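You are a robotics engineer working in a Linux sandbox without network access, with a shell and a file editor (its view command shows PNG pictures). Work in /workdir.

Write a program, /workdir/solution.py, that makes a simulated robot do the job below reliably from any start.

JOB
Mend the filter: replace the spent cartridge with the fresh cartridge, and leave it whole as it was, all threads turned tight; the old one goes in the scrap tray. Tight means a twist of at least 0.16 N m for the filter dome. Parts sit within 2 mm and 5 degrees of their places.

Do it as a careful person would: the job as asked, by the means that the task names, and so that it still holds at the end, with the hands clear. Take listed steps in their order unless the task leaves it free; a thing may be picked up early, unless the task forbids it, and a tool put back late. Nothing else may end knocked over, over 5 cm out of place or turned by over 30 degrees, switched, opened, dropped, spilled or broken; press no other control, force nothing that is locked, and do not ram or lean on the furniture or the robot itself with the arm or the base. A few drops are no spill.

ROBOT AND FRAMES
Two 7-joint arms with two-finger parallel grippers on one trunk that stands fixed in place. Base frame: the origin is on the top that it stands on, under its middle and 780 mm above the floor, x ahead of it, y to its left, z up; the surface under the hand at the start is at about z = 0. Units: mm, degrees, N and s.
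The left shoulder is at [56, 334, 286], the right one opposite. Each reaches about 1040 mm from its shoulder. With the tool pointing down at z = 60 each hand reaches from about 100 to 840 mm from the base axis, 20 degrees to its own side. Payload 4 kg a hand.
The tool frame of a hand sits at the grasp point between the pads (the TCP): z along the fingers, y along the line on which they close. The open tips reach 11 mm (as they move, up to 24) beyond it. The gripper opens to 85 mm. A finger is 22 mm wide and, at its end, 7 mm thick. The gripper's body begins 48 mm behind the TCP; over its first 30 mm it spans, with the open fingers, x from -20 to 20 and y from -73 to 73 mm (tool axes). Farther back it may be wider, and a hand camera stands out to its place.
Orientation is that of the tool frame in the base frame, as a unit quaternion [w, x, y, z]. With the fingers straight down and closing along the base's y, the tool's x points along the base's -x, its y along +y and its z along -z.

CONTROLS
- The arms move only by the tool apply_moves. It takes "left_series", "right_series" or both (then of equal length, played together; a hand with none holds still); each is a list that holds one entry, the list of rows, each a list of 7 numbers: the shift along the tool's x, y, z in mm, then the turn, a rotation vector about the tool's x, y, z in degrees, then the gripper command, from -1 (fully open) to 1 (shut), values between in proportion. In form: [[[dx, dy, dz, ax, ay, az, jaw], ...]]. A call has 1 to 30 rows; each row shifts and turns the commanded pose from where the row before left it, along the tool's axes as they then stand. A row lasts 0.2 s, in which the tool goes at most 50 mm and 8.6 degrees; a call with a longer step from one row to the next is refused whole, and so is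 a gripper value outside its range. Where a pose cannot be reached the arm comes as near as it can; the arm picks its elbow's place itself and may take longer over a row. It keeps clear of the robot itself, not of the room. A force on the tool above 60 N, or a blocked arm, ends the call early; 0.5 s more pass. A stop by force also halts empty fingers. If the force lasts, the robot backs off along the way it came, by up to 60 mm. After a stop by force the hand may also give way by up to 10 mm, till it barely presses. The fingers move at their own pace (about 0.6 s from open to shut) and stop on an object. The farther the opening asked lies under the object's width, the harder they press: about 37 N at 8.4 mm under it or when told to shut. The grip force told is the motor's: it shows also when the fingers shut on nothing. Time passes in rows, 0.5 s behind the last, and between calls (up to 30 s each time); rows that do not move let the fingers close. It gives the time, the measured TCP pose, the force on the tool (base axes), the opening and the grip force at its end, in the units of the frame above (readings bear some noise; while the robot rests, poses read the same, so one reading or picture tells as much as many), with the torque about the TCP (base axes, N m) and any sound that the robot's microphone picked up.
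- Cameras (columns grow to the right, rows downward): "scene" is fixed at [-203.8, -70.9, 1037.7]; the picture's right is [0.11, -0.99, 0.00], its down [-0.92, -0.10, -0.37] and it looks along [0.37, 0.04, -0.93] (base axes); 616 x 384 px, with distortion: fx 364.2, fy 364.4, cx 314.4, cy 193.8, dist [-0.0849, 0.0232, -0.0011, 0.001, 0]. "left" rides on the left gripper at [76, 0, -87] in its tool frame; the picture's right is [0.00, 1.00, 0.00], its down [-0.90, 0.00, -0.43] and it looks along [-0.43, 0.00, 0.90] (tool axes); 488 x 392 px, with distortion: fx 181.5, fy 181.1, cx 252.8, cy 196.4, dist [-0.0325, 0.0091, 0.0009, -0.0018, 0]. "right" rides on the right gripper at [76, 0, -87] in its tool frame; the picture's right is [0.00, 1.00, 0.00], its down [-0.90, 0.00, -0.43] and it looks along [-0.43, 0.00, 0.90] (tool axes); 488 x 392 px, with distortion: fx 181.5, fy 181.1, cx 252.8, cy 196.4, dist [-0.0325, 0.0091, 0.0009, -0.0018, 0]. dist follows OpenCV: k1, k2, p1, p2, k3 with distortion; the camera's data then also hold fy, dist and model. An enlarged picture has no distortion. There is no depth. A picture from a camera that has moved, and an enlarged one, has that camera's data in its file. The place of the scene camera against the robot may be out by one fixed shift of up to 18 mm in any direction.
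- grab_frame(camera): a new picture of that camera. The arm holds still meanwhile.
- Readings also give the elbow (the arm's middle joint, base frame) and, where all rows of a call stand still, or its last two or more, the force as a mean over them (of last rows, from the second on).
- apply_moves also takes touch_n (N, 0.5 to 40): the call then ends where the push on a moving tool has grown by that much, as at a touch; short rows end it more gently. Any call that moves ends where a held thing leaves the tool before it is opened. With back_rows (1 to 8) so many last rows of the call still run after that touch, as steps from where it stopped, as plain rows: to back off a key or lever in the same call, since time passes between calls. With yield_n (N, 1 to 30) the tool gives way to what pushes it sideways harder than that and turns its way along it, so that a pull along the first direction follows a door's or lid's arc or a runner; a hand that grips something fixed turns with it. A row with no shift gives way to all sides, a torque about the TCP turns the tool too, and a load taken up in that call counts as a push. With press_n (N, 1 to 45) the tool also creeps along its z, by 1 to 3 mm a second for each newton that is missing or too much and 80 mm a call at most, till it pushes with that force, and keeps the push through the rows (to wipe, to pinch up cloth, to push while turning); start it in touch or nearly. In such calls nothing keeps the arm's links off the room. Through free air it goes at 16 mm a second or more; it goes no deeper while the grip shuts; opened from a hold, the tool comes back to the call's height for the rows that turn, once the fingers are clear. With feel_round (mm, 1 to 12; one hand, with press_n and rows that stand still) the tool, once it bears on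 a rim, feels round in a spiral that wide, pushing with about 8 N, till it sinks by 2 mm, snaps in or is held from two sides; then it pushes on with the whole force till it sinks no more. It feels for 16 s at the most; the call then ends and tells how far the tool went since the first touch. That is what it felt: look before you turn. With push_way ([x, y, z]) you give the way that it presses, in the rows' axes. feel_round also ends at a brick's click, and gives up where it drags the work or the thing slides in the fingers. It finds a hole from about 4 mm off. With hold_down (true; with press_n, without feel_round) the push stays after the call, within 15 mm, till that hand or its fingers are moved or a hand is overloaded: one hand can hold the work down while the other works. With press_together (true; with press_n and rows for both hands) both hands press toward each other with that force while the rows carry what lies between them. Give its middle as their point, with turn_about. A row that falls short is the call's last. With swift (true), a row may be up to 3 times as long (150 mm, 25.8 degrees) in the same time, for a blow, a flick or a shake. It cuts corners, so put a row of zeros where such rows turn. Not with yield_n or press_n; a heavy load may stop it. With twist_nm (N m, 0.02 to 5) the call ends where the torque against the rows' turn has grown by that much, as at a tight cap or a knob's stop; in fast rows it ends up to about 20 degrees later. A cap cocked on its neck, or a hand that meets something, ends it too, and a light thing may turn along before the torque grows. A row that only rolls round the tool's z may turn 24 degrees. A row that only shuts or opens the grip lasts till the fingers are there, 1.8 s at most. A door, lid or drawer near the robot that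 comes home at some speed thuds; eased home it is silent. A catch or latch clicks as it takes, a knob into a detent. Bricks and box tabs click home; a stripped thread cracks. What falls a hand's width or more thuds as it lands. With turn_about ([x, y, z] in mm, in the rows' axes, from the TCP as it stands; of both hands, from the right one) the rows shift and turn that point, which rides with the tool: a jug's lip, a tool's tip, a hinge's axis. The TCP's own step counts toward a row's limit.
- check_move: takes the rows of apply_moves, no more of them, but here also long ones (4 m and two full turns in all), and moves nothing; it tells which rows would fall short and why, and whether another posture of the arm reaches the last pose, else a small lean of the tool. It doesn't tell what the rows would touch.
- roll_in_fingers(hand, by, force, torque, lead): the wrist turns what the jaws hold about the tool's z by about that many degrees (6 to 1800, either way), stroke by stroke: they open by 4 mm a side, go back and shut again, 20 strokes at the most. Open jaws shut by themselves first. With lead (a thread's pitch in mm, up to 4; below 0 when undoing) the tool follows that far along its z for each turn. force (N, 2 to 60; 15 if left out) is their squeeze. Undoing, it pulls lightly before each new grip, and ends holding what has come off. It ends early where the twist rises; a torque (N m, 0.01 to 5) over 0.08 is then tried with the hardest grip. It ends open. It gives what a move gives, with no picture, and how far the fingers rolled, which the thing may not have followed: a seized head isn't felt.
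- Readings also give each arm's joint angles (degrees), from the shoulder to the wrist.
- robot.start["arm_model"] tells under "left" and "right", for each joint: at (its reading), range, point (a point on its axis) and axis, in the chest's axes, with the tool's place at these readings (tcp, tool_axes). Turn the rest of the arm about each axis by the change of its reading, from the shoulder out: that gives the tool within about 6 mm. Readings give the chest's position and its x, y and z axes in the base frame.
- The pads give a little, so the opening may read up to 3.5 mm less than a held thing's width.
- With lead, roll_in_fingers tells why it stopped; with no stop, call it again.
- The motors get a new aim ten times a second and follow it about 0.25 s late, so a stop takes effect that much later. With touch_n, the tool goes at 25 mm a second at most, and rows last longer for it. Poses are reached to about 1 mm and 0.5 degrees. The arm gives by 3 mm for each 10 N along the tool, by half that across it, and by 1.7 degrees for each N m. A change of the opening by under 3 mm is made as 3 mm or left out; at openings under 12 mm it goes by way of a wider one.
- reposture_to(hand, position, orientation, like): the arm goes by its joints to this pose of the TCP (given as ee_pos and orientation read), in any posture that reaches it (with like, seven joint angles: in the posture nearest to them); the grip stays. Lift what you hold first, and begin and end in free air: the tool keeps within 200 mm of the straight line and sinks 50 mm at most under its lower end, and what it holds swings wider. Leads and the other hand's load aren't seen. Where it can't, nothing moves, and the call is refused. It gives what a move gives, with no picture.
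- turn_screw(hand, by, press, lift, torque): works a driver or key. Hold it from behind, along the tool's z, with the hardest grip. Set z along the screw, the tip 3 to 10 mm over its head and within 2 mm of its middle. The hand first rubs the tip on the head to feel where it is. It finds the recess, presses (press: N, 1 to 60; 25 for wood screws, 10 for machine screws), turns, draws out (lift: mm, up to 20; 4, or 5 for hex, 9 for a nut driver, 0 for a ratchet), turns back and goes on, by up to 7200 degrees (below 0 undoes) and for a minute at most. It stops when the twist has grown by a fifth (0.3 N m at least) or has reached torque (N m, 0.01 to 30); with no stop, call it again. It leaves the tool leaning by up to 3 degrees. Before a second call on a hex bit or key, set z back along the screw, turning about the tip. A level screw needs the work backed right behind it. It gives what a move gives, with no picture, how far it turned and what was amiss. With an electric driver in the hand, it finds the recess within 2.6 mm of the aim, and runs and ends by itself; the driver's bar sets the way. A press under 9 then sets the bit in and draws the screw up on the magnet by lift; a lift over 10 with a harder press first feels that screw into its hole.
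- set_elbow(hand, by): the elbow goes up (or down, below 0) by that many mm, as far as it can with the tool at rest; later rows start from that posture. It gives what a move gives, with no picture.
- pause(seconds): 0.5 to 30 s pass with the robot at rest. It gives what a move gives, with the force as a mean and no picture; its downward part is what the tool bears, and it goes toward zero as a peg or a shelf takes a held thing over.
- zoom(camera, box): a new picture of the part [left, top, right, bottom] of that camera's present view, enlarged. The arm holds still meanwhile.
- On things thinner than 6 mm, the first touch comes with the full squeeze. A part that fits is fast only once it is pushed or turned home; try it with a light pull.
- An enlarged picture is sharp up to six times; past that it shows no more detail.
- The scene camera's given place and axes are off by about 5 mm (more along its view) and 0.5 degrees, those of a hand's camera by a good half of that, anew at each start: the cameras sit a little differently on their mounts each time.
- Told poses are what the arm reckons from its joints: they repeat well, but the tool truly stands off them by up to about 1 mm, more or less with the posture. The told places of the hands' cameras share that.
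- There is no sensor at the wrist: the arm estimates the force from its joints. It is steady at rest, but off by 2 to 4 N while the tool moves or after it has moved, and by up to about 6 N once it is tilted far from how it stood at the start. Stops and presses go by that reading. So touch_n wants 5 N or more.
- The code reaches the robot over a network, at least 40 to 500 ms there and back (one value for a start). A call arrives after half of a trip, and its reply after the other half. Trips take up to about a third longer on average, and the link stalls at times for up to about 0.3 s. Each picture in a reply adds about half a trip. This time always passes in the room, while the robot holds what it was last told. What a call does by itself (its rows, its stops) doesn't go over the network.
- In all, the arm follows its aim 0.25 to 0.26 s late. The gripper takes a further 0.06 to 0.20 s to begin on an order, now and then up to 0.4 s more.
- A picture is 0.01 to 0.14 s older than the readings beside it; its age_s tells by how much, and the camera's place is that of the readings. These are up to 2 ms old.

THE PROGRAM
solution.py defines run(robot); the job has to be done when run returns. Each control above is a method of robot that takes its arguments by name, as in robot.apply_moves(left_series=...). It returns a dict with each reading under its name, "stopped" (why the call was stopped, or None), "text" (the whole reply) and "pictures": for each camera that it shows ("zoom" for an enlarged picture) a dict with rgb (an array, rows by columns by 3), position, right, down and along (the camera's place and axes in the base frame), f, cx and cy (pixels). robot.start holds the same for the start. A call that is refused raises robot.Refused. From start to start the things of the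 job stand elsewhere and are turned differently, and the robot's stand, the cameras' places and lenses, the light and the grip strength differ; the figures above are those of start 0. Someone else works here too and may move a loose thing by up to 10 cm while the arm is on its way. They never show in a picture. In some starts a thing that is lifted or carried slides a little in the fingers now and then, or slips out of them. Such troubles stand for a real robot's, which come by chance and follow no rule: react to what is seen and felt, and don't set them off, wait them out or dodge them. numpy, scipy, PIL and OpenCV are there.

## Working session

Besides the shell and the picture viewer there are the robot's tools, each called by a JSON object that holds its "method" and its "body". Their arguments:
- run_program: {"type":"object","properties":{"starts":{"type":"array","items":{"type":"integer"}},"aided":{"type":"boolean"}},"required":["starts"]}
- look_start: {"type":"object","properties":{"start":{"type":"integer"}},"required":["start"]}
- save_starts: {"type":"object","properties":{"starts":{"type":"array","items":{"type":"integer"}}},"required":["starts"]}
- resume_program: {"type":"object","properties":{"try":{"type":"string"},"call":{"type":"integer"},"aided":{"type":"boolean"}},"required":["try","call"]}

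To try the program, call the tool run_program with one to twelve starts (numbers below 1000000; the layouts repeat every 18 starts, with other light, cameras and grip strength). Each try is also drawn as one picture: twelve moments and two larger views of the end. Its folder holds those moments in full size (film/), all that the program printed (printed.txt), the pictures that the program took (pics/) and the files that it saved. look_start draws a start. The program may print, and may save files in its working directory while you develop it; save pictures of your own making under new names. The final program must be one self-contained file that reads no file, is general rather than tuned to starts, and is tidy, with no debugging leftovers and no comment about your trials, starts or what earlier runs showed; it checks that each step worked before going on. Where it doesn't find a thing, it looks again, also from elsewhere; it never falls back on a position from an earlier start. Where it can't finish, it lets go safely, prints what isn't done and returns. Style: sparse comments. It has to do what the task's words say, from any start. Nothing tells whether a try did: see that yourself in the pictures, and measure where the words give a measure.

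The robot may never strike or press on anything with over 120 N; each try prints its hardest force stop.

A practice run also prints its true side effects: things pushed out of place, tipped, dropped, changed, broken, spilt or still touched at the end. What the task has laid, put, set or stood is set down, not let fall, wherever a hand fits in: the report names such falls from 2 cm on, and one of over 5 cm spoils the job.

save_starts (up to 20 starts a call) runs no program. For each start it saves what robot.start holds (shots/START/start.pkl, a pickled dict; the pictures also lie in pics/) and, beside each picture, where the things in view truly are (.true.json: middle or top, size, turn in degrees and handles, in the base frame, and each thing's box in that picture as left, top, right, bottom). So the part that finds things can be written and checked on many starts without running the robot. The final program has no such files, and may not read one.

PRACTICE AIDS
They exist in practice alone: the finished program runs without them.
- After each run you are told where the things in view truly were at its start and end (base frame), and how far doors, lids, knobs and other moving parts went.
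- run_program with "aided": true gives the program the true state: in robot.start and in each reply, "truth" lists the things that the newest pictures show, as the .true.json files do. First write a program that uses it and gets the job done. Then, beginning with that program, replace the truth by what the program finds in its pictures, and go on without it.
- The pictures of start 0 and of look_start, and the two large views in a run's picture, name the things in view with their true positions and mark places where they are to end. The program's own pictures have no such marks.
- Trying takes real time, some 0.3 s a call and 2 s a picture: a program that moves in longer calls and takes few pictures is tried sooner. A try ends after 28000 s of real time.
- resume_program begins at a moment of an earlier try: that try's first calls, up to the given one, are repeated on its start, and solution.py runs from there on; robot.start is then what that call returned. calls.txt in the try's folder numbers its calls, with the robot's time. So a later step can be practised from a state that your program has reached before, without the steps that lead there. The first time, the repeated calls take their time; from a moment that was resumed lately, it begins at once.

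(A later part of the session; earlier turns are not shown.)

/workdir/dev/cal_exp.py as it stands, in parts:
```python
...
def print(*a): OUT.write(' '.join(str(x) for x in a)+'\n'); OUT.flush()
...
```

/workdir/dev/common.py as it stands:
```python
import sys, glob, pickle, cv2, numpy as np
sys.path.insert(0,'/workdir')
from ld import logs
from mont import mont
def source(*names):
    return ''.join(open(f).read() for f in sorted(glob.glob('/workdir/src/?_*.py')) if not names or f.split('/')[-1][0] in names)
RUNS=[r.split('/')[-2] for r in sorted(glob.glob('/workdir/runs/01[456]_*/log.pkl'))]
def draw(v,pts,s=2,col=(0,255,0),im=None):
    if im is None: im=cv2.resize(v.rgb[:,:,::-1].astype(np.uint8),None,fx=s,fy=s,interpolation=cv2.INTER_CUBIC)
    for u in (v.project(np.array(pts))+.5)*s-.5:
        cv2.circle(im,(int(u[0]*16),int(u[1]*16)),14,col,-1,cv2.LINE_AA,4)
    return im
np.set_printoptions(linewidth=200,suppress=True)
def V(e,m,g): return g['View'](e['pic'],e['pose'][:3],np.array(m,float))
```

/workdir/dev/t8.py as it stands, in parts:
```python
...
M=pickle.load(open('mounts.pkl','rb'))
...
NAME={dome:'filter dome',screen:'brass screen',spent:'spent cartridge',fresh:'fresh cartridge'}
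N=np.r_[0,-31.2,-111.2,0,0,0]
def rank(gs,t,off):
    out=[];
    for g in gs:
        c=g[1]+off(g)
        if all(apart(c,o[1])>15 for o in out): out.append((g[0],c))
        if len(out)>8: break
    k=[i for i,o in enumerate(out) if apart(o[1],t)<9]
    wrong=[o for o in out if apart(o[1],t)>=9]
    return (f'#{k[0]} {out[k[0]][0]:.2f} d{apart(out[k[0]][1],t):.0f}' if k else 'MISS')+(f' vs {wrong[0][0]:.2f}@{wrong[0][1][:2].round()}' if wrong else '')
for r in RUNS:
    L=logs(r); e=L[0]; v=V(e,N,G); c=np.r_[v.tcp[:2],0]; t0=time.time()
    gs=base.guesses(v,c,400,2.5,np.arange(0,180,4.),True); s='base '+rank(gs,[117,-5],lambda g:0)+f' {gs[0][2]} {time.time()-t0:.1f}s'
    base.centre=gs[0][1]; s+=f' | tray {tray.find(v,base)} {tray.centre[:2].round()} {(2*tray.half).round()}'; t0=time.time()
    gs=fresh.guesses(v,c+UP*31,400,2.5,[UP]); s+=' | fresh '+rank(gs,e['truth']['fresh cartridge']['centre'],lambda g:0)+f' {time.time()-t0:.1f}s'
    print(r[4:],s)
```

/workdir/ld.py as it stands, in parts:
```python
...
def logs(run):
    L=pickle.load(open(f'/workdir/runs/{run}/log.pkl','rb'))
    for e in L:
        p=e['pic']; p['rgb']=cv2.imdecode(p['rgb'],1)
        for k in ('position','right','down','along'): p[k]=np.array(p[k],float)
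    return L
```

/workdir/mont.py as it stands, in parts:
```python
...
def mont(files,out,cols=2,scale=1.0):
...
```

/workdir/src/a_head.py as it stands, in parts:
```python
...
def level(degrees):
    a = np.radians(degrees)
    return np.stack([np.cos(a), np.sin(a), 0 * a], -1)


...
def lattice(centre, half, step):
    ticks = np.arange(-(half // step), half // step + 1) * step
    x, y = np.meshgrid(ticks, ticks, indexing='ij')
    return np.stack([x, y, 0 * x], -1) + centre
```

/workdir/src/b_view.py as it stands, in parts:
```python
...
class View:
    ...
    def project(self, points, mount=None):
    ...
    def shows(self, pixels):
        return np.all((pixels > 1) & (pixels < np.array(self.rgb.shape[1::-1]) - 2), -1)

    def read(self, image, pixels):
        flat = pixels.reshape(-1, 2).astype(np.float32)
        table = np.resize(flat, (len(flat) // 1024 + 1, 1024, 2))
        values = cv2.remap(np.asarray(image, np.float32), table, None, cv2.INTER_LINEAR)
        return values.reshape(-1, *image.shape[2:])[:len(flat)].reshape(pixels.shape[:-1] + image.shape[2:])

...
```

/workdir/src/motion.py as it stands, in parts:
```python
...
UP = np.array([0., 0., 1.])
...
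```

```bash
cd /workdir/dev && python3 - <<'E'
s=open('t8.py').read()
s=s[:s.index('def rank')]+'''
for r in RUNS:
    o=r[4:]
    for tag,p,h,rr in (('screen parked',screen,9,15.8),('spent',spent,62,12),('fresh seated',fresh,62,12)):
        e=[e for e in logs(r) if e['tag']==tag]
        if not e or NAME[p] not in e[0]['truth']: continue
        e=e[0]; v=V(e,M[r],G); t=np.array(e['truth'][NAME[p]]['centre'],float)-UP*p.height/2
        c=np.median(v.read(v.hsv,v.project(t+UP*h+level(np.arange(0,360,5.))*rr)),0)
        o+=f' | {p.name[:5]} {c.round(2)}'
        if p is not screen:
            c=np.median(v.read(v.hsv,v.project(t+UP*35+level(np.arange(-50,50,3.))*15.5)),0); o+=f' side {c.round(2)}'
    print(o)
'''
open('t10.py','w').write(s)
E
python3 t10.py | sed 's/  */ /g'
```

```text
start2 | brass [39.64 0.49 0.83] | spent [32.42 0.35 0.77] side [22.24 0.47 0.31] | fresh [269.22 0.02 0.98] side [21.31 0.04 0.61]
start3 | brass [43.1 0.45 0.76] | spent [37.86 0.33 0.65] side [25.7 0.45 0.25]
start15 | brass [46.47 0.45 0.91] | spent [37.7 0.34 0.62] side [25.61 0.45 0.24] | fresh [200.92 0.05 0.88] side [110.49 0.02 0.54]
start3 | brass [43.18 0.45 0.75] | spent [38.17 0.33 0.7 ] side [25.52 0.44 0.27] | fresh [196.39 0.05 0.96] side [95.49 0.03 0.57]
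start4 | brass [40.19 0.56 0.92] | spent [33.41 0.41 0.86] side [23.85 0.5 0.36] | fresh [30.69 0.06 0.96] side [34.05 0.11 0.63]
start6 | brass [38.66 0.53 0.83] | spent [31.56 0.38 0.77] side [21.62 0.47 0.31] | fresh [305.52 0.02 0.99] side [15.09 0.06 0.62]
start8 | brass [42.87 0.47 0.89] | spent [35.66 0.3 0.74] side [22.94 0.41 0.3 ] | fresh [182.96 0.02 1. ] side [204.92 0.03 0.63]
start19 | brass [43.53 0.48 0.62] | spent [38.55 0.35 0.63] side [25.93 0.47 0.24] | fresh [182.64 0.04 0.8 ] side [67.84 0.06 0.46]
start23 | brass [43.87 0.44 0.84] | spent [38.67 0.32 0.74] side [25.84 0.43 0.29] | fresh [196.54 0.06 0.9 ] side [115.77 0.03 0.53]
start25 | brass [40.83 0.51 0.68] | spent [34.18 0.35 0.64] side [23.82 0.47 0.25] | fresh [223.29 0.02 0.91] side [36.6 0.03 0.55]
start27 | brass [41.85 0.46 0.72] | spent [36.42 0.35 0.66] side [24.68 0.46 0.25] | fresh [202.39 0.04 0.86] side [57.82 0.03 0.5 ]
start28 | brass [38.9 0.45 0.73] | spent [32.59 0.35 0.59] side [20.95 0.46 0.23] | fresh [237. 0.05 0.85] side [296.64 0.03 0.48]
start29 | brass [38.02 0.47 0.89] | spent [31.38 0.39 0.66] side [21.45 0.5 0.25] | fresh [226.14 0. 1. ] side [14.55 0.07 0.66]
start30 | brass [40.39 0.47 0.74] | spent [34.68 0.37 0.67] side [24.26 0.48 0.26] | fresh [162.3 0.01 0.85] side [47.24 0.04 0.53]
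start31 | brass [37.62 0.5 0.87] | spent [32.02 0.41 0.69] side [22.28 0.51 0.27] | fresh [10.22 0.04 0.95] side [24.45 0.12 0.59]
start32 | brass [39.3 0.55 0.95] | spent [33.95 0.42 0.8 ] side [23.6 0.5 0.33] | fresh [59.37 0.03 1. ] side [31.84 0.12 0.66]
start34 | brass [40.94 0.44 0.92] | spent [33.07 0.36 0.62] side [22.84 0.49 0.24] | fresh [243.07 0.01 1. ] side [25.54 0.05 0.62]
start35 | brass [42.72 0.44 0.62] | spent [37.19 0.34 0.58] side [24.71 0.45 0.21] | fresh [203.2 0.06 0.76] side [130.57 0.02 0.43]
```

```bash
cd /workdir && cat >> src/c_things.py <<'E'


class Counter:
    """Which parts of the counter have been seen bare. Glare moves between views, and things don't."""
    STEP = 3

    def __init__(self):
        self.cells = lattice(np.array([250., 0, 0]), 600, self.STEP)
        self.bare = np.zeros(self.cells.shape[:2], bool)

    def add(self, view, fingertips):
        pixels = view.project(self.cells)
        seen = view.shows(pixels) & (pixels[..., 1] < view.project(fingertips)[1] - 5)
        seen &= np.linalg.norm(self.cells - view.eye, axis=-1) < 1.5 * view.eye[2]
        _, saturation, value = np.moveaxis(view.read(view.hsv, pixels), -1, 0)
        energy = view.read(view.energy, pixels)
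        near = seen & (np.linalg.norm(self.cells[..., :2] - view.tcp[:2], axis=-1) < 180)
        busy = value > 1.9 * np.median(value[near]) + .04
        busy |= (saturation > .4) & (value > .2)
        busy |= energy > 5 * np.median(energy[near]) + 1e-3
        self.bare |= seen & (cv2.dilate(busy.astype(np.uint8), np.ones((3, 3))) == 0)
        self.free = cv2.distanceTransform(self.bare.astype(np.uint8), cv2.DIST_L2, 5) * self.STEP

    def room(self, points):
        """How far each point is from anything that isn't bare counter."""
        index = np.rint((points[..., :2] - self.cells[0, 0, :2]) / self.STEP).astype(int).clip(0, len(self.cells) - 1)
        return self.free[index[..., 0], index[..., 1]]
E
cd dev && python3 - <<'E'
s=open('t8.py').read()
s=s[:s.index('def rank')]+'''
ims=[]
for r in RUNS[2::2]:
    C=Counter(); k=0
    for e in logs(r):
        if e['tag'] in ('survey','search') and 'dist' in e['pic']:
            v=V(e,M[r] if e['side']=='right' else N,G); C.add(v,v.tcp-UP*25); k+=1
            if k==1: first=C.bare.copy()
    im=np.dstack([C.bare*255,C.bare*255,first*255]).astype(np.uint8)[60:260,70:330][::-1,::-1]
    ims.append(im)
mont(ims,'../m1.png',4,1.6)
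'''
open('t11.py','w').write(s)
E
python3 t11.py
```

```text
(no output)
```

View /workdir/m1.png

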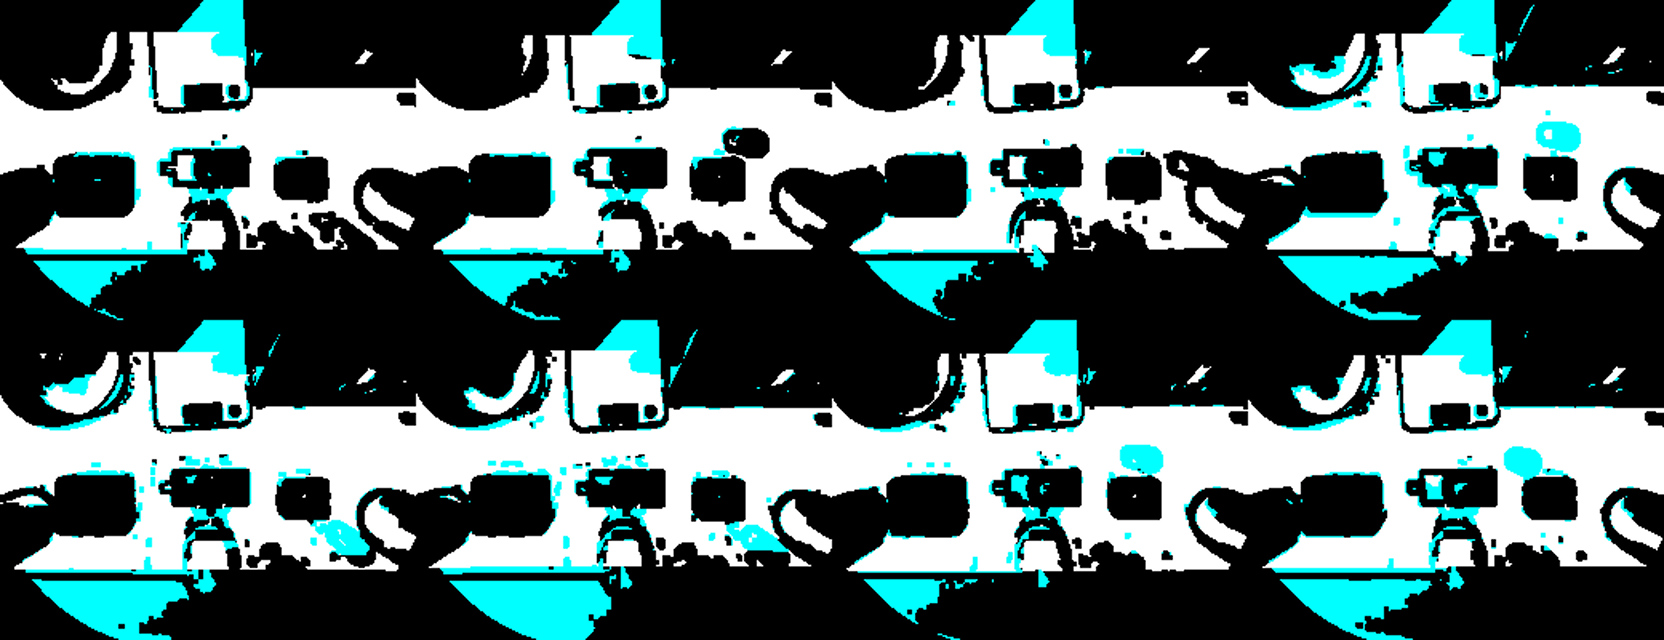

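```bash
cd /workdir && ls -la . src dev && cat src/a_head.py src/b_view.py
```

```text
.:
total 3324
drwxr-xr-x  8 agent agent    4096 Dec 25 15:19 .
drwxr-xr-x 22 root  root     4096 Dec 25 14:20 ..
drwxr-xr-x  2 agent agent    4096 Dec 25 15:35 dev
-rw-r--r--  1 agent agent     643 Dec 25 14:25 e1.py
-rw-r--r--  1 agent agent     443 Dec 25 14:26 e2.py
-rw-r--r--  1 agent agent     921 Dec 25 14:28 e3.py
-rw-r--r--  1 agent agent     651 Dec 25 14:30 e4.py
-rw-r--r--  1 agent agent    1042 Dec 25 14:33 e5.py
-rw-r--r--  1 agent agent    1152 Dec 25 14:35 e6.py
-rw-r--r--  1 agent agent    1737 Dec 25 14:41 e7.py
-rw-r--r--  1 agent agent     589 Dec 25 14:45 e8.py
-rw-r--r--  1 agent agent    1299 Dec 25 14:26 geo.py
-rw-r--r--  1 agent agent     742 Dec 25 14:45 kin.py
-rw-r--r--  1 agent agent     271 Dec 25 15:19 ld.py
-rw-r--r--  1 agent agent    2774 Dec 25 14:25 lib.py
-rw-r--r--  1 agent agent  290663 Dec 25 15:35 m1.png
-rw-r--r--  1 agent agent 3002663 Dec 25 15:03 m2.png
-rwxr-xr-x  1 agent agent      40 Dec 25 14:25 mk.sh
-rw-r--r--  1 agent agent     598 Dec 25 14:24 mont.py
drwxr-xr-x  2 agent agent    4096 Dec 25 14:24 pics
drwxr-xr-x 38 agent agent    4096 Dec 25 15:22 runs
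drwxr-xr-x 20 agent agent    4096 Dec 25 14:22 shots
-rw-r--r--  1 agent agent    8337 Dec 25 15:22 solution.py
drwxr-xr-x  2 agent agent    4096 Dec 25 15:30 src
drwxr-xr-x  3 agent agent    4096 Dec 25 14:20 start0
-rw-r--r--  1 agent agent     929 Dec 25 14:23 survey.py

dev:
total 64
drwxr-xr-x 2 agent agent 4096 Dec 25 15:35 .
drwxr-xr-x 8 agent agent 4096 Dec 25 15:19 ..
-rw-r--r-- 1 agent agent 3093 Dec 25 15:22 cal_exp.py
-rw-r--r-- 1 agent agent  766 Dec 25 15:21 common.py
-rw-r--r-- 1 agent agent 1772 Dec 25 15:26 mounts.pkl
-rw-r--r-- 1 agent agent 2058 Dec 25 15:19 t1.py
-rw-r--r-- 1 agent agent  941 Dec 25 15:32 t10.py
-rw-r--r-- 1 agent agent  722 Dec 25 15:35 t11.py
-rw-r--r-- 1 agent agent 1254 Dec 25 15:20 t2.py
-rw-r--r-- 1 agent agent  204 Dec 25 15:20 t3.py
-rw-r--r-- 1 agent agent 3467 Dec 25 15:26 t4.py
-rw-r--r-- 1 agent agent 1291 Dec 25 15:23 t5.py
-rw-r--r-- 1 agent agent  344 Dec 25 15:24 t6.py
-rw-r--r-- 1 agent agent 1451 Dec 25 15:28 t7.py
-rw-r--r-- 1 agent agent 1260 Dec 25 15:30 t8.py
-rw-r--r-- 1 agent agent 1652 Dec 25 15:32 t9.py

src:
total 52
drwxr-xr-x 2 agent agent  4096 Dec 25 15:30 .
drwxr-xr-x 8 agent agent  4096 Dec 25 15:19 ..
-rw-r--r-- 1 agent agent  1258 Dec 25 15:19 a_head.py
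-rw-r--r-- 1 agent agent  8154 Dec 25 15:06 aided.py
-rw-r--r-- 1 agent agent  4509 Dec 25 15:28 b_view.py
-rw-r--r-- 1 agent agent 12660 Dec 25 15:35 c_things.py
-rw-r--r-- 1 agent agent  5244 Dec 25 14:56 motion.py
"""Replace the spent cartridge of a screw-dome filter, using the hand cameras and touch.

A pose is [x, y, z, roll, pitch, heading] of the TCP: the heading is the side on which the
camera rides, and a positive pitch leans the hand over toward that side.
"""
from itertools import product

import cv2
import numpy as np
from scipy.optimize import least_squares
from scipy.spatial.transform import Rotation

UP = np.array([0., 0., 1.])


class Trouble(Exception):
    pass


class Slipped(Trouble):
    pass


def turn(vector):
    return Rotation.from_rotvec(vector, degrees=True).as_matrix()


def unit(v):
    return v / np.maximum(np.linalg.norm(v, axis=-1, keepdims=True), 1e-9)


def level(degrees):
    a = np.radians(degrees)
    return np.stack([np.cos(a), np.sin(a), 0 * a], -1)


def bearing(v):
    return np.degrees(np.arctan2(v[1], v[0]))


def wrap(degrees):
    return (degrees + 180) % 360 - 180


def tilt(axis):
    return np.degrees(np.arccos(np.clip(axis[2], -1, 1)))


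def apart(a, b):
    return float(np.hypot(a[0] - b[0], a[1] - b[1]))


def lattice(centre, half, step):
    ticks = np.arange(-(half // step), half // step + 1) * step
    x, y = np.meshgrid(ticks, ticks, indexing='ij')
    return np.stack([x, y, 0 * x], -1) + centre


# ---- pictures ----

class View:
    """A hand camera's picture. mount is the lens's offset from the TCP and a small turn, in its axes."""

    def __init__(self, picture, tcp, mount):
        self.picture, self.tcp, self.mount = picture, tcp, mount
        self.rgb = np.asarray(picture['rgb'], np.float32)
        self.told = np.array([picture[k] for k in ('right', 'down', 'along')], float).T
        self.eye = tcp + self.told @ mount[:3]
        tone = cv2.GaussianBlur(np.log(self.rgb + 40), (0, 0), .7 if 'dist' in picture else 1.)
        gx, gy = cv2.Sobel(tone, -1, 1, 0, scale=1 / 8), cv2.Sobel(tone, -1, 0, 1, scale=1 / 8)
        self.slope = np.dstack([gx.mean(2), gy.mean(2)])
        self.tensor = np.dstack([(gx * gx - gy * gy).mean(2), 2 * (gx * gy).mean(2)])
        self.energy = (gx * gx + gy * gy).mean(2)
        self.grain = self.tensor / (self.energy + 4 * np.median(self.energy) + 3e-4)[..., None]
        self.hsv = cv2.cvtColor(cv2.GaussianBlur(self.rgb / 255, (0, 0), .8), cv2.COLOR_RGB2HSV)

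    def project(self, points, mount=None):
        p, mount = self.picture, self.mount if mount is None else mount
        q = ((points - self.tcp) @ self.told - mount[:3]) @ turn(mount[3:])
        depth = np.maximum(q[..., 2], 1.)
        x, y = np.clip(q[..., 0] / depth, -3, 3), np.clip(q[..., 1] / depth, -3, 3)
        if 'dist' in p:
            k1, k2, p1, p2, k3 = p['dist']
            r2 = x * x + y * y
            s = 1 + r2 * (k1 + r2 * (k2 + r2 * k3))
            x, y = x * s + 2 * p1 * x * y + p2 * (r2 + 2 * x * x), y * s + p1 * (r2 + 2 * y * y) + 2 * p2 * x * y
        return np.stack([p['cx'] + p['f'] * x, p['cy'] + p.get('fy', p['f']) * y], -1)

    def scale(self, point):
        """Pixels to the millimetre at a point."""
        return self.picture['f'] / max((point - self.eye) @ self.told[:, 2], 1.)

    def shows(self, pixels):
        return np.all((pixels > 1) & (pixels < np.array(self.rgb.shape[1::-1]) - 2), -1)

    def read(self, image, pixels):
        flat = pixels.reshape(-1, 2).astype(np.float32)
        table = np.resize(flat, (len(flat) // 1024 + 1, 1024, 2))
        values = cv2.remap(np.asarray(image, np.float32), table, None, cv2.INTER_LINEAR)
        return values.reshape(-1, *image.shape[2:])[:len(flat)].reshape(pixels.shape[:-1] + image.shape[2:])

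    def normals(self, points, tangents):
        pixels = self.project(points)
        along = unit(self.project(points + tangents * .5) - pixels)
        return pixels, along[..., ::-1] * (1, -1)

    def agreement(self, field, points, tangents, shifts):
        """For each shift of an outline, how well the picture's edges run along it (0 to 1)."""
        n = self.normals(points + shifts.mean(0), tangents)[1]
        return (self.read(field, self.project(points + shifts[:, None])) * doubled(n)).sum(-1).mean(-1)

    def softened(self, slack):
        return cv2.GaussianBlur(self.grain, (0, 0), slack)

    def edges(self, points, tangents, reach, rising=False):
        """The strongest edge across each outline point: pixel, normal and weight."""
        pixels, n = self.normals(points, tangents)
        offsets = np.linspace(-1, 1, 25) * max(reach * self.scale(points.mean(0)), 1.5)
        probes = pixels[:, None] + n[:, None] * offsets[:, None]
        if rising:
            strength = (self.read(self.slope, probes) * n[:, None]).sum(-1)
        else:
            strength = np.sqrt(np.maximum((self.read(self.tensor, probes) * doubled(n)[:, None]).sum(-1), 0))
        rows = np.arange(len(points))
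        best = np.argmax(strength * np.exp(-.7 * (offsets / offsets[-1]) ** 2), 1).clip(1, 23)
        a, b, c = (strength[rows, best + k] for k in (-1, 0, 1))
        peak = offsets[best] + (offsets[1] - offsets[0]) * np.clip((c - a) / np.maximum(4 * b - 2 * a - 2 * c, 1e-9), -2, 2)
        found = pixels + n * peak[:, None]
        weight = (self.read(self.grain, found) * doubled(n)).sum(-1).clip(0, 1)
        return found, n, weight * self.shows(found) * (b > 0)


def doubled(n):
    return np.stack([n[..., 0] ** 2 - n[..., 1] ** 2, 2 * n[..., 0] * n[..., 1]], -1)


def brass(hsv):
    return (np.abs(hsv[..., 0] - 42) < 18) & (hsv[..., 1] > .33) & (hsv[..., 2] > .2)


def red(hsv):
    return (np.abs(wrap(hsv[..., 0] - 2)) < 17) & (hsv[..., 1] > .42) & (hsv[..., 2] > .15)


def white(hsv):
    return (hsv[..., 1] < .27) & (hsv[..., 2] > .36)


def brown(hsv):
    return (np.abs(hsv[..., 0] - 26) < 18) & (hsv[..., 1] > .22) & (hsv[..., 2] > .1)
```

```bash
cd /workdir && cat src/c_things.py
```

```text
# ---- the things of the job ----

def solve(residuals, start):
    return least_squares(residuals, start, loss='soft_l1', diff_step=None, max_nfev=40).x


def misfit(view, points, edges, reach, mount=None):
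    """How far outline points lie from their edges, weighted so that an outline counts as a few readings."""
    found, normals, weight = edges
    off = ((view.project(points, mount) - found) * normals).sum(-1) / view.scale(points.mean(0))
    soft = .12 + .25 * reach
    return weight * off / np.hypot(1, off / soft) / (.15 * np.sqrt(len(points) / 8))


class Part:
    """A round part. profile and rims are (height, radius); foot and axis say where it is."""

    def __init__(self, name, profile, rims, colour, hold, reach, width, tilts):
        self.name, self.rims, self.colour, self.tilts = name, rims, colour, tilts
        self.heights, self.radii = np.array(profile, float).T
        self.height, self.radius = self.heights[-1], self.radii.max()
        self.hold, self.reach, self.width = hold, reach, width
        self.foot, self.axis = None, UP

    @property
    def middle(self):
        return self.foot + self.axis * self.height / 2

    def lift(self, axis):
        """The foot's height over the surface that the part rests on."""
        return -np.min(self.heights * axis[2] - self.radii * np.hypot(axis[0], axis[1]))

    def hides(self, points, eye, foot, axis, margin=-.5):
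        rays = points + unit(eye - points) * np.arange(1., self.height + 2 * self.radius)[:, None, None] - foot
        h = rays @ axis
        r = np.linalg.norm(rays - h[..., None] * axis, axis=-1)
        inside = (np.abs(h - self.height / 2) < self.height / 2 + margin)
        return (inside & (r < np.interp(h, self.heights, self.radii) + margin)).any(0)

    def outline(self, eye, foot, axis, above=-np.inf):
        """Points and tangents of the rims and flanks that are seen from eye."""
        rise = (eye - foot) @ axis
        distance = np.linalg.norm(eye - foot - rise * axis)
        u = unit(eye - foot - rise * axis + 1e-6 * np.cross(axis, [.6, .8, 0]))
        v = np.cross(axis, u)
        points, tangents = [], []
        for h, r in self.rims:
            a = np.linspace(0, 2 * np.pi, int(10 + 1.6 * r), endpoint=False)[:, None]
            points += list(foot + h * axis + r * (np.cos(a) * u + np.sin(a) * v))
            tangents += list(np.cos(a) * v - np.sin(a) * u)
        for h0, r0, h1, r1 in zip(self.heights, self.radii, self.heights[1:], self.radii[1:]):
            cos = (r0 - (r0 - r1) / (h1 - h0) * (rise - h0)) / max(distance, 1e-6)
            for side in (-1, 1) if abs(cos) < .95 and h1 - h0 > 4 else ():
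                out = cos * u + side * np.sqrt(1 - cos ** 2) * v
                a, b = foot + h0 * axis + r0 * out, foot + h1 * axis + r1 * out
                for s in np.linspace(0, 1, int((h1 - h0) / 5) + 2)[1:-1]:
                    points.append(a + s * (b - a))
                    tangents.append(unit(b - a))
        points, tangents = np.array(points), np.array(tangents)
        seen = ~self.hides(points, eye, foot, axis) & (points[:, 2] > above)
        return points[seen], tangents[seen]

    def tint(self, view, points, foot, axis):
        """The share of the part's picture that has its colour."""
        if self.colour is None:
            return 1.
        inner = .7 * points + .3 * (foot + axis * self.height / 2)
        return float(view.read(self.colour(view.hsv), view.project(inner)).mean())

    def guesses(self, view, centre, half, step, axes, floors=(0,)):
        """Resting places around centre where the picture suits the part, best first."""
        found, tile = [], min(half, 24)
        field = view.softened(max(.45 * step * view.scale(centre), .6))
        mask = self.colour and cv2.blur(self.colour(view.hsv).astype(np.float32), (int(12 * view.scale(centre)) + 1,) * 2)
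        for corner in lattice(centre, half + tile - 1, 2 * tile).reshape(-1, 3):
            for floor in floors:
                cells = lattice(corner, tile, step).reshape(-1, 3)
                pixels = view.project(cells)
                cells = cells[view.shows(pixels) & (view.read(mask, pixels) > .25 if self.colour else True)]
                for axis in axes if len(cells) else ():
                    z = floor + self.lift(axis) + axis[2] * self.height / 2
                    feet = view.eye + (cells - view.eye) * (z - view.eye[2]) / (centre[2] - view.eye[2]) - axis * self.height / 2
                    points, tangents = self.outline(view.eye, feet.mean(0), axis)
                    scores = view.agreement(field, points, tangents, feet - feet.mean(0))
                    k = np.argmax(scores)
                    tint = self.tint(view, points + feet[k] - feet.mean(0), feet[k], axis)
                    found.append((scores[k] * min(1., 1.5 * tint), feet[k], axis))
        return sorted(found, key=lambda guess: -guess[0])

    def refine(self, view, foot, axis, slack, above=-np.inf, reaches=(2.5, 1.5, .8)):
        """Fit the outline; slack is how far it may move sideways and up (mm) and lean (degrees)."""
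        spread = np.array([slack[0], slack[0], slack[1], slack[2], slack[2], slack[2]], float)
        pivot, x = foot + axis * self.hold, np.zeros(6)
        for reach in reaches:
            R = turn(x[3:])
            now = pivot + x[:3] - R @ axis * self.hold, R @ axis
            points, tangents = self.outline(view.eye, *now, above)
            edges = view.edges(points, tangents, reach)
            local = (points - pivot - x[:3]) @ R
            x = solve(lambda y: np.r_[misfit(view, pivot + y[:3] + local @ turn(y[3:]).T, edges, reach), y / spread], x)
        axis = turn(x[3:]) @ axis
        foot = pivot + x[:3] - axis * self.hold
        points, tangents = self.outline(view.eye, foot, axis, above)
        score = view.agreement(view.softened(.7), points, tangents, np.zeros((1, 3)))[0]
        return score * min(1., 1.5 * self.tint(view, points, foot, axis)), foot, axis


def make_parts():
    tube, lips = [(0, 16), (62, 16)], [(0, 15.8), (0, 7.6), (62, 15.88), (62, 7.6)]
    return (
        Part('dome', [(0, 27), (18, 27), (18.1, 25), (86, 25), (97.5, 7.8), (118, 7.8)],
             [(0, 27), (18, 27), (86, 24.8), (97.5, 7.5), (118, 7.7), (118, 5.1)], None, 74, 9, 49, (92,)),
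        Part('brass screen', [(0, 6), (7, 6), (7.1, 17.8), (9, 17.8), (9.1, 6.3), (24, 6.3)],
             [(0, 6), (8, 17.95), (9.1, 6.3), (24, 6.3)], brass, 14, 20, 13, (30, 127)),
        Part('spent cartridge', tube, lips, brown, 47, 9, 31, (90,)),
        Part('fresh cartridge', tube, lips, white, 47, 9, 31, (90,)))


class Base:
    """The filter's plate, with the socket and the threaded neck at its middle."""
    SEAL, SOCKET, NECK = 20., 22., 38.

    def __init__(self, dome):
        self.dome, self.centre, self.yaw = dome, None, 0.

    def at(self, z):
        return self.centre + UP * z

    @staticmethod
    def outline(centre, yaw):
        points, tangents = [], []
        for k, (out, half) in enumerate([(64.5, 24), (27.5, 60)] * 2):
            s = np.arange(-half, half + 1, 3.)[:, None]
            points += list(centre + 16.6 * UP + out * level(yaw + 90. * k) + s * level(yaw + 90. * k + 90))
            tangents += [level(yaw + 90. * k + 90)] * len(s)
        return np.array(points), np.array(tangents)

    def open_outline(self, view, centre, yaw, covered):
        points, tangents = self.outline(centre, yaw)
        seen = view.shows(view.project(points))
        seen &= ~self.dome.hides(points, view.eye, centre + 17 * UP, UP, 2.5 if covered else -6.)
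        return points[seen], tangents[seen], seen

    def guesses(self, view, centre, half, step, yaws, covered):
        found, tile = [], min(half, 24)
        field = view.softened(max(.45 * step * view.scale(centre), .6))
        mask = cv2.dilate((brass(view.hsv) | red(view.hsv)).astype(np.uint8), np.ones((int(25 * view.scale(centre)) + 1,) * 2))
        for corner in lattice(centre, half + tile - 1, 2 * tile).reshape(-1, 3):
            cells = lattice(corner, tile, step).reshape(-1, 3)
            if half > 30:
                cells = cells[view.read(mask, view.project(cells + UP * (86 if covered else self.SEAL))) > .5]
            for yaw in yaws if len(cells) else ():
                points, tangents, seen = self.open_outline(view, cells.mean(0), yaw, covered)
                if seen.mean() > .25:
                    scores = view.agreement(field, points, tangents, cells - cells.mean(0))
                    best = cells[np.argmax(scores)]
                    inner = .8 * (points - cells.mean(0)) + best + 3.5 * UP
                    found.append((scores.max() * (1 - view.read(red(view.hsv), view.project(inner)).mean()), best, yaw))
        return sorted(found, key=lambda guess: -guess[0])

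    def refine(self, views, centre, yaw, covered, told_mount=None):
        """Fit the plate in some views. Given the told mount, the camera's true one is fitted too."""
        x = np.r_[centre[:2], yaw, views[0].mount]
        free = 3 if told_mount is None else 9
        for reach in (6, 3, 1.5, .8) if free > 3 else (2.5, 1.5, .8):
            seen = []
            for view in views:
                view.mount = x[3:]
                points, tangents, kept = self.open_outline(view, np.r_[x[:2], 0], x[2], covered)
                seen.append((view, kept, view.edges(points, tangents, reach, rising=True)))

            def residuals(y):
                y = np.r_[y, x[free:]]
                points = self.outline(np.r_[y[:2], 0], y[2])[0]
                prior = (y[3:] - told_mount) / [4, 4, 6, .35, .35, .35] if free > 3 else []
                return np.concatenate([misfit(v, points[kept], edges, reach, y[3:]) for v, kept, edges in seen] + [prior])
            x = np.r_[solve(residuals, x[:free]), x[free:]]
        scores = []
        for view in views:
            view.mount = x[3:]
            points, tangents, _ = self.open_outline(view, np.r_[x[:2], 0], x[2], covered)
            scores.append(view.agreement(view.softened(.7), points, tangents, np.zeros((1, 3)))[0])
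        return min(scores), np.r_[x[:2], 0], x[2]


class Tray:
    FLOOR, RIM = 4., 28.

    def __init__(self):
        self.centre, self.yaw, self.half = None, 0., np.zeros(2)

    def find(self, view, base):
        cells = lattice(np.r_[view.tcp[:2], self.RIM], 450, 2)
        mask = view.read(red(view.hsv), view.project(cells)) > .5
        if base.centre is not None:
            mask &= np.linalg.norm(cells - base.at(self.RIM), axis=-1) > 36
        count, labels = cv2.connectedComponents(cv2.dilate(mask.astype(np.uint8), np.ones((7, 7))))
        for label in sorted(range(1, count), key=lambda k: -np.sum(labels == k))[:3]:
            blob = cells[mask & (labels == label)][:, :2].astype(np.float32)
            centre, size, yaw = cv2.minAreaRect(blob)
            if 75 < min(size) < 120 and 105 < max(size) < 155 and 4 * len(blob) > .4 * size[0] * size[1]:
                self.centre, self.yaw, self.half = np.r_[centre, 0], yaw, np.array(size) / 2
                return True
        return False

    def holds(self, point, margin):
        return bool(np.all(np.abs((point - self.centre) @ turn([0, 0, self.yaw]))[:2] < self.half - margin))


class Counter:
    """Which parts of the counter have been seen bare. Glare moves between views, and things don't."""
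    STEP = 3

    def __init__(self):
        self.cells = lattice(np.array([250., 0, 0]), 600, self.STEP)
        self.bare = np.zeros(self.cells.shape[:2], bool)

    def add(self, view, fingertips):
        pixels = view.project(self.cells)
        seen = view.shows(pixels) & (pixels[..., 1] < view.project(fingertips)[1] - 5)
        seen &= np.linalg.norm(self.cells - view.eye, axis=-1) < 1.5 * view.eye[2]
        _, saturation, value = np.moveaxis(view.read(view.hsv, pixels), -1, 0)
        energy = view.read(view.energy, pixels)
        near = seen & (np.linalg.norm(self.cells[..., :2] - view.tcp[:2], axis=-1) < 180)
        busy = value > 1.9 * np.median(value[near]) + .04
        busy |= (saturation > .4) & (value > .2)
        busy |= energy > 5 * np.median(energy[near]) + 1e-3
        self.bare |= seen & (cv2.dilate(busy.astype(np.uint8), np.ones((3, 3))) == 0)
        self.free = cv2.distanceTransform(self.bare.astype(np.uint8), cv2.DIST_L2, 5) * self.STEP

    def room(self, points):
        """How far each point is from anything that isn't bare counter."""
        index = np.rint((points[..., :2] - self.cells[0, 0, :2]) / self.STEP).astype(int).clip(0, len(self.cells) - 1)
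        return self.free[index[..., 0], index[..., 1]]
```

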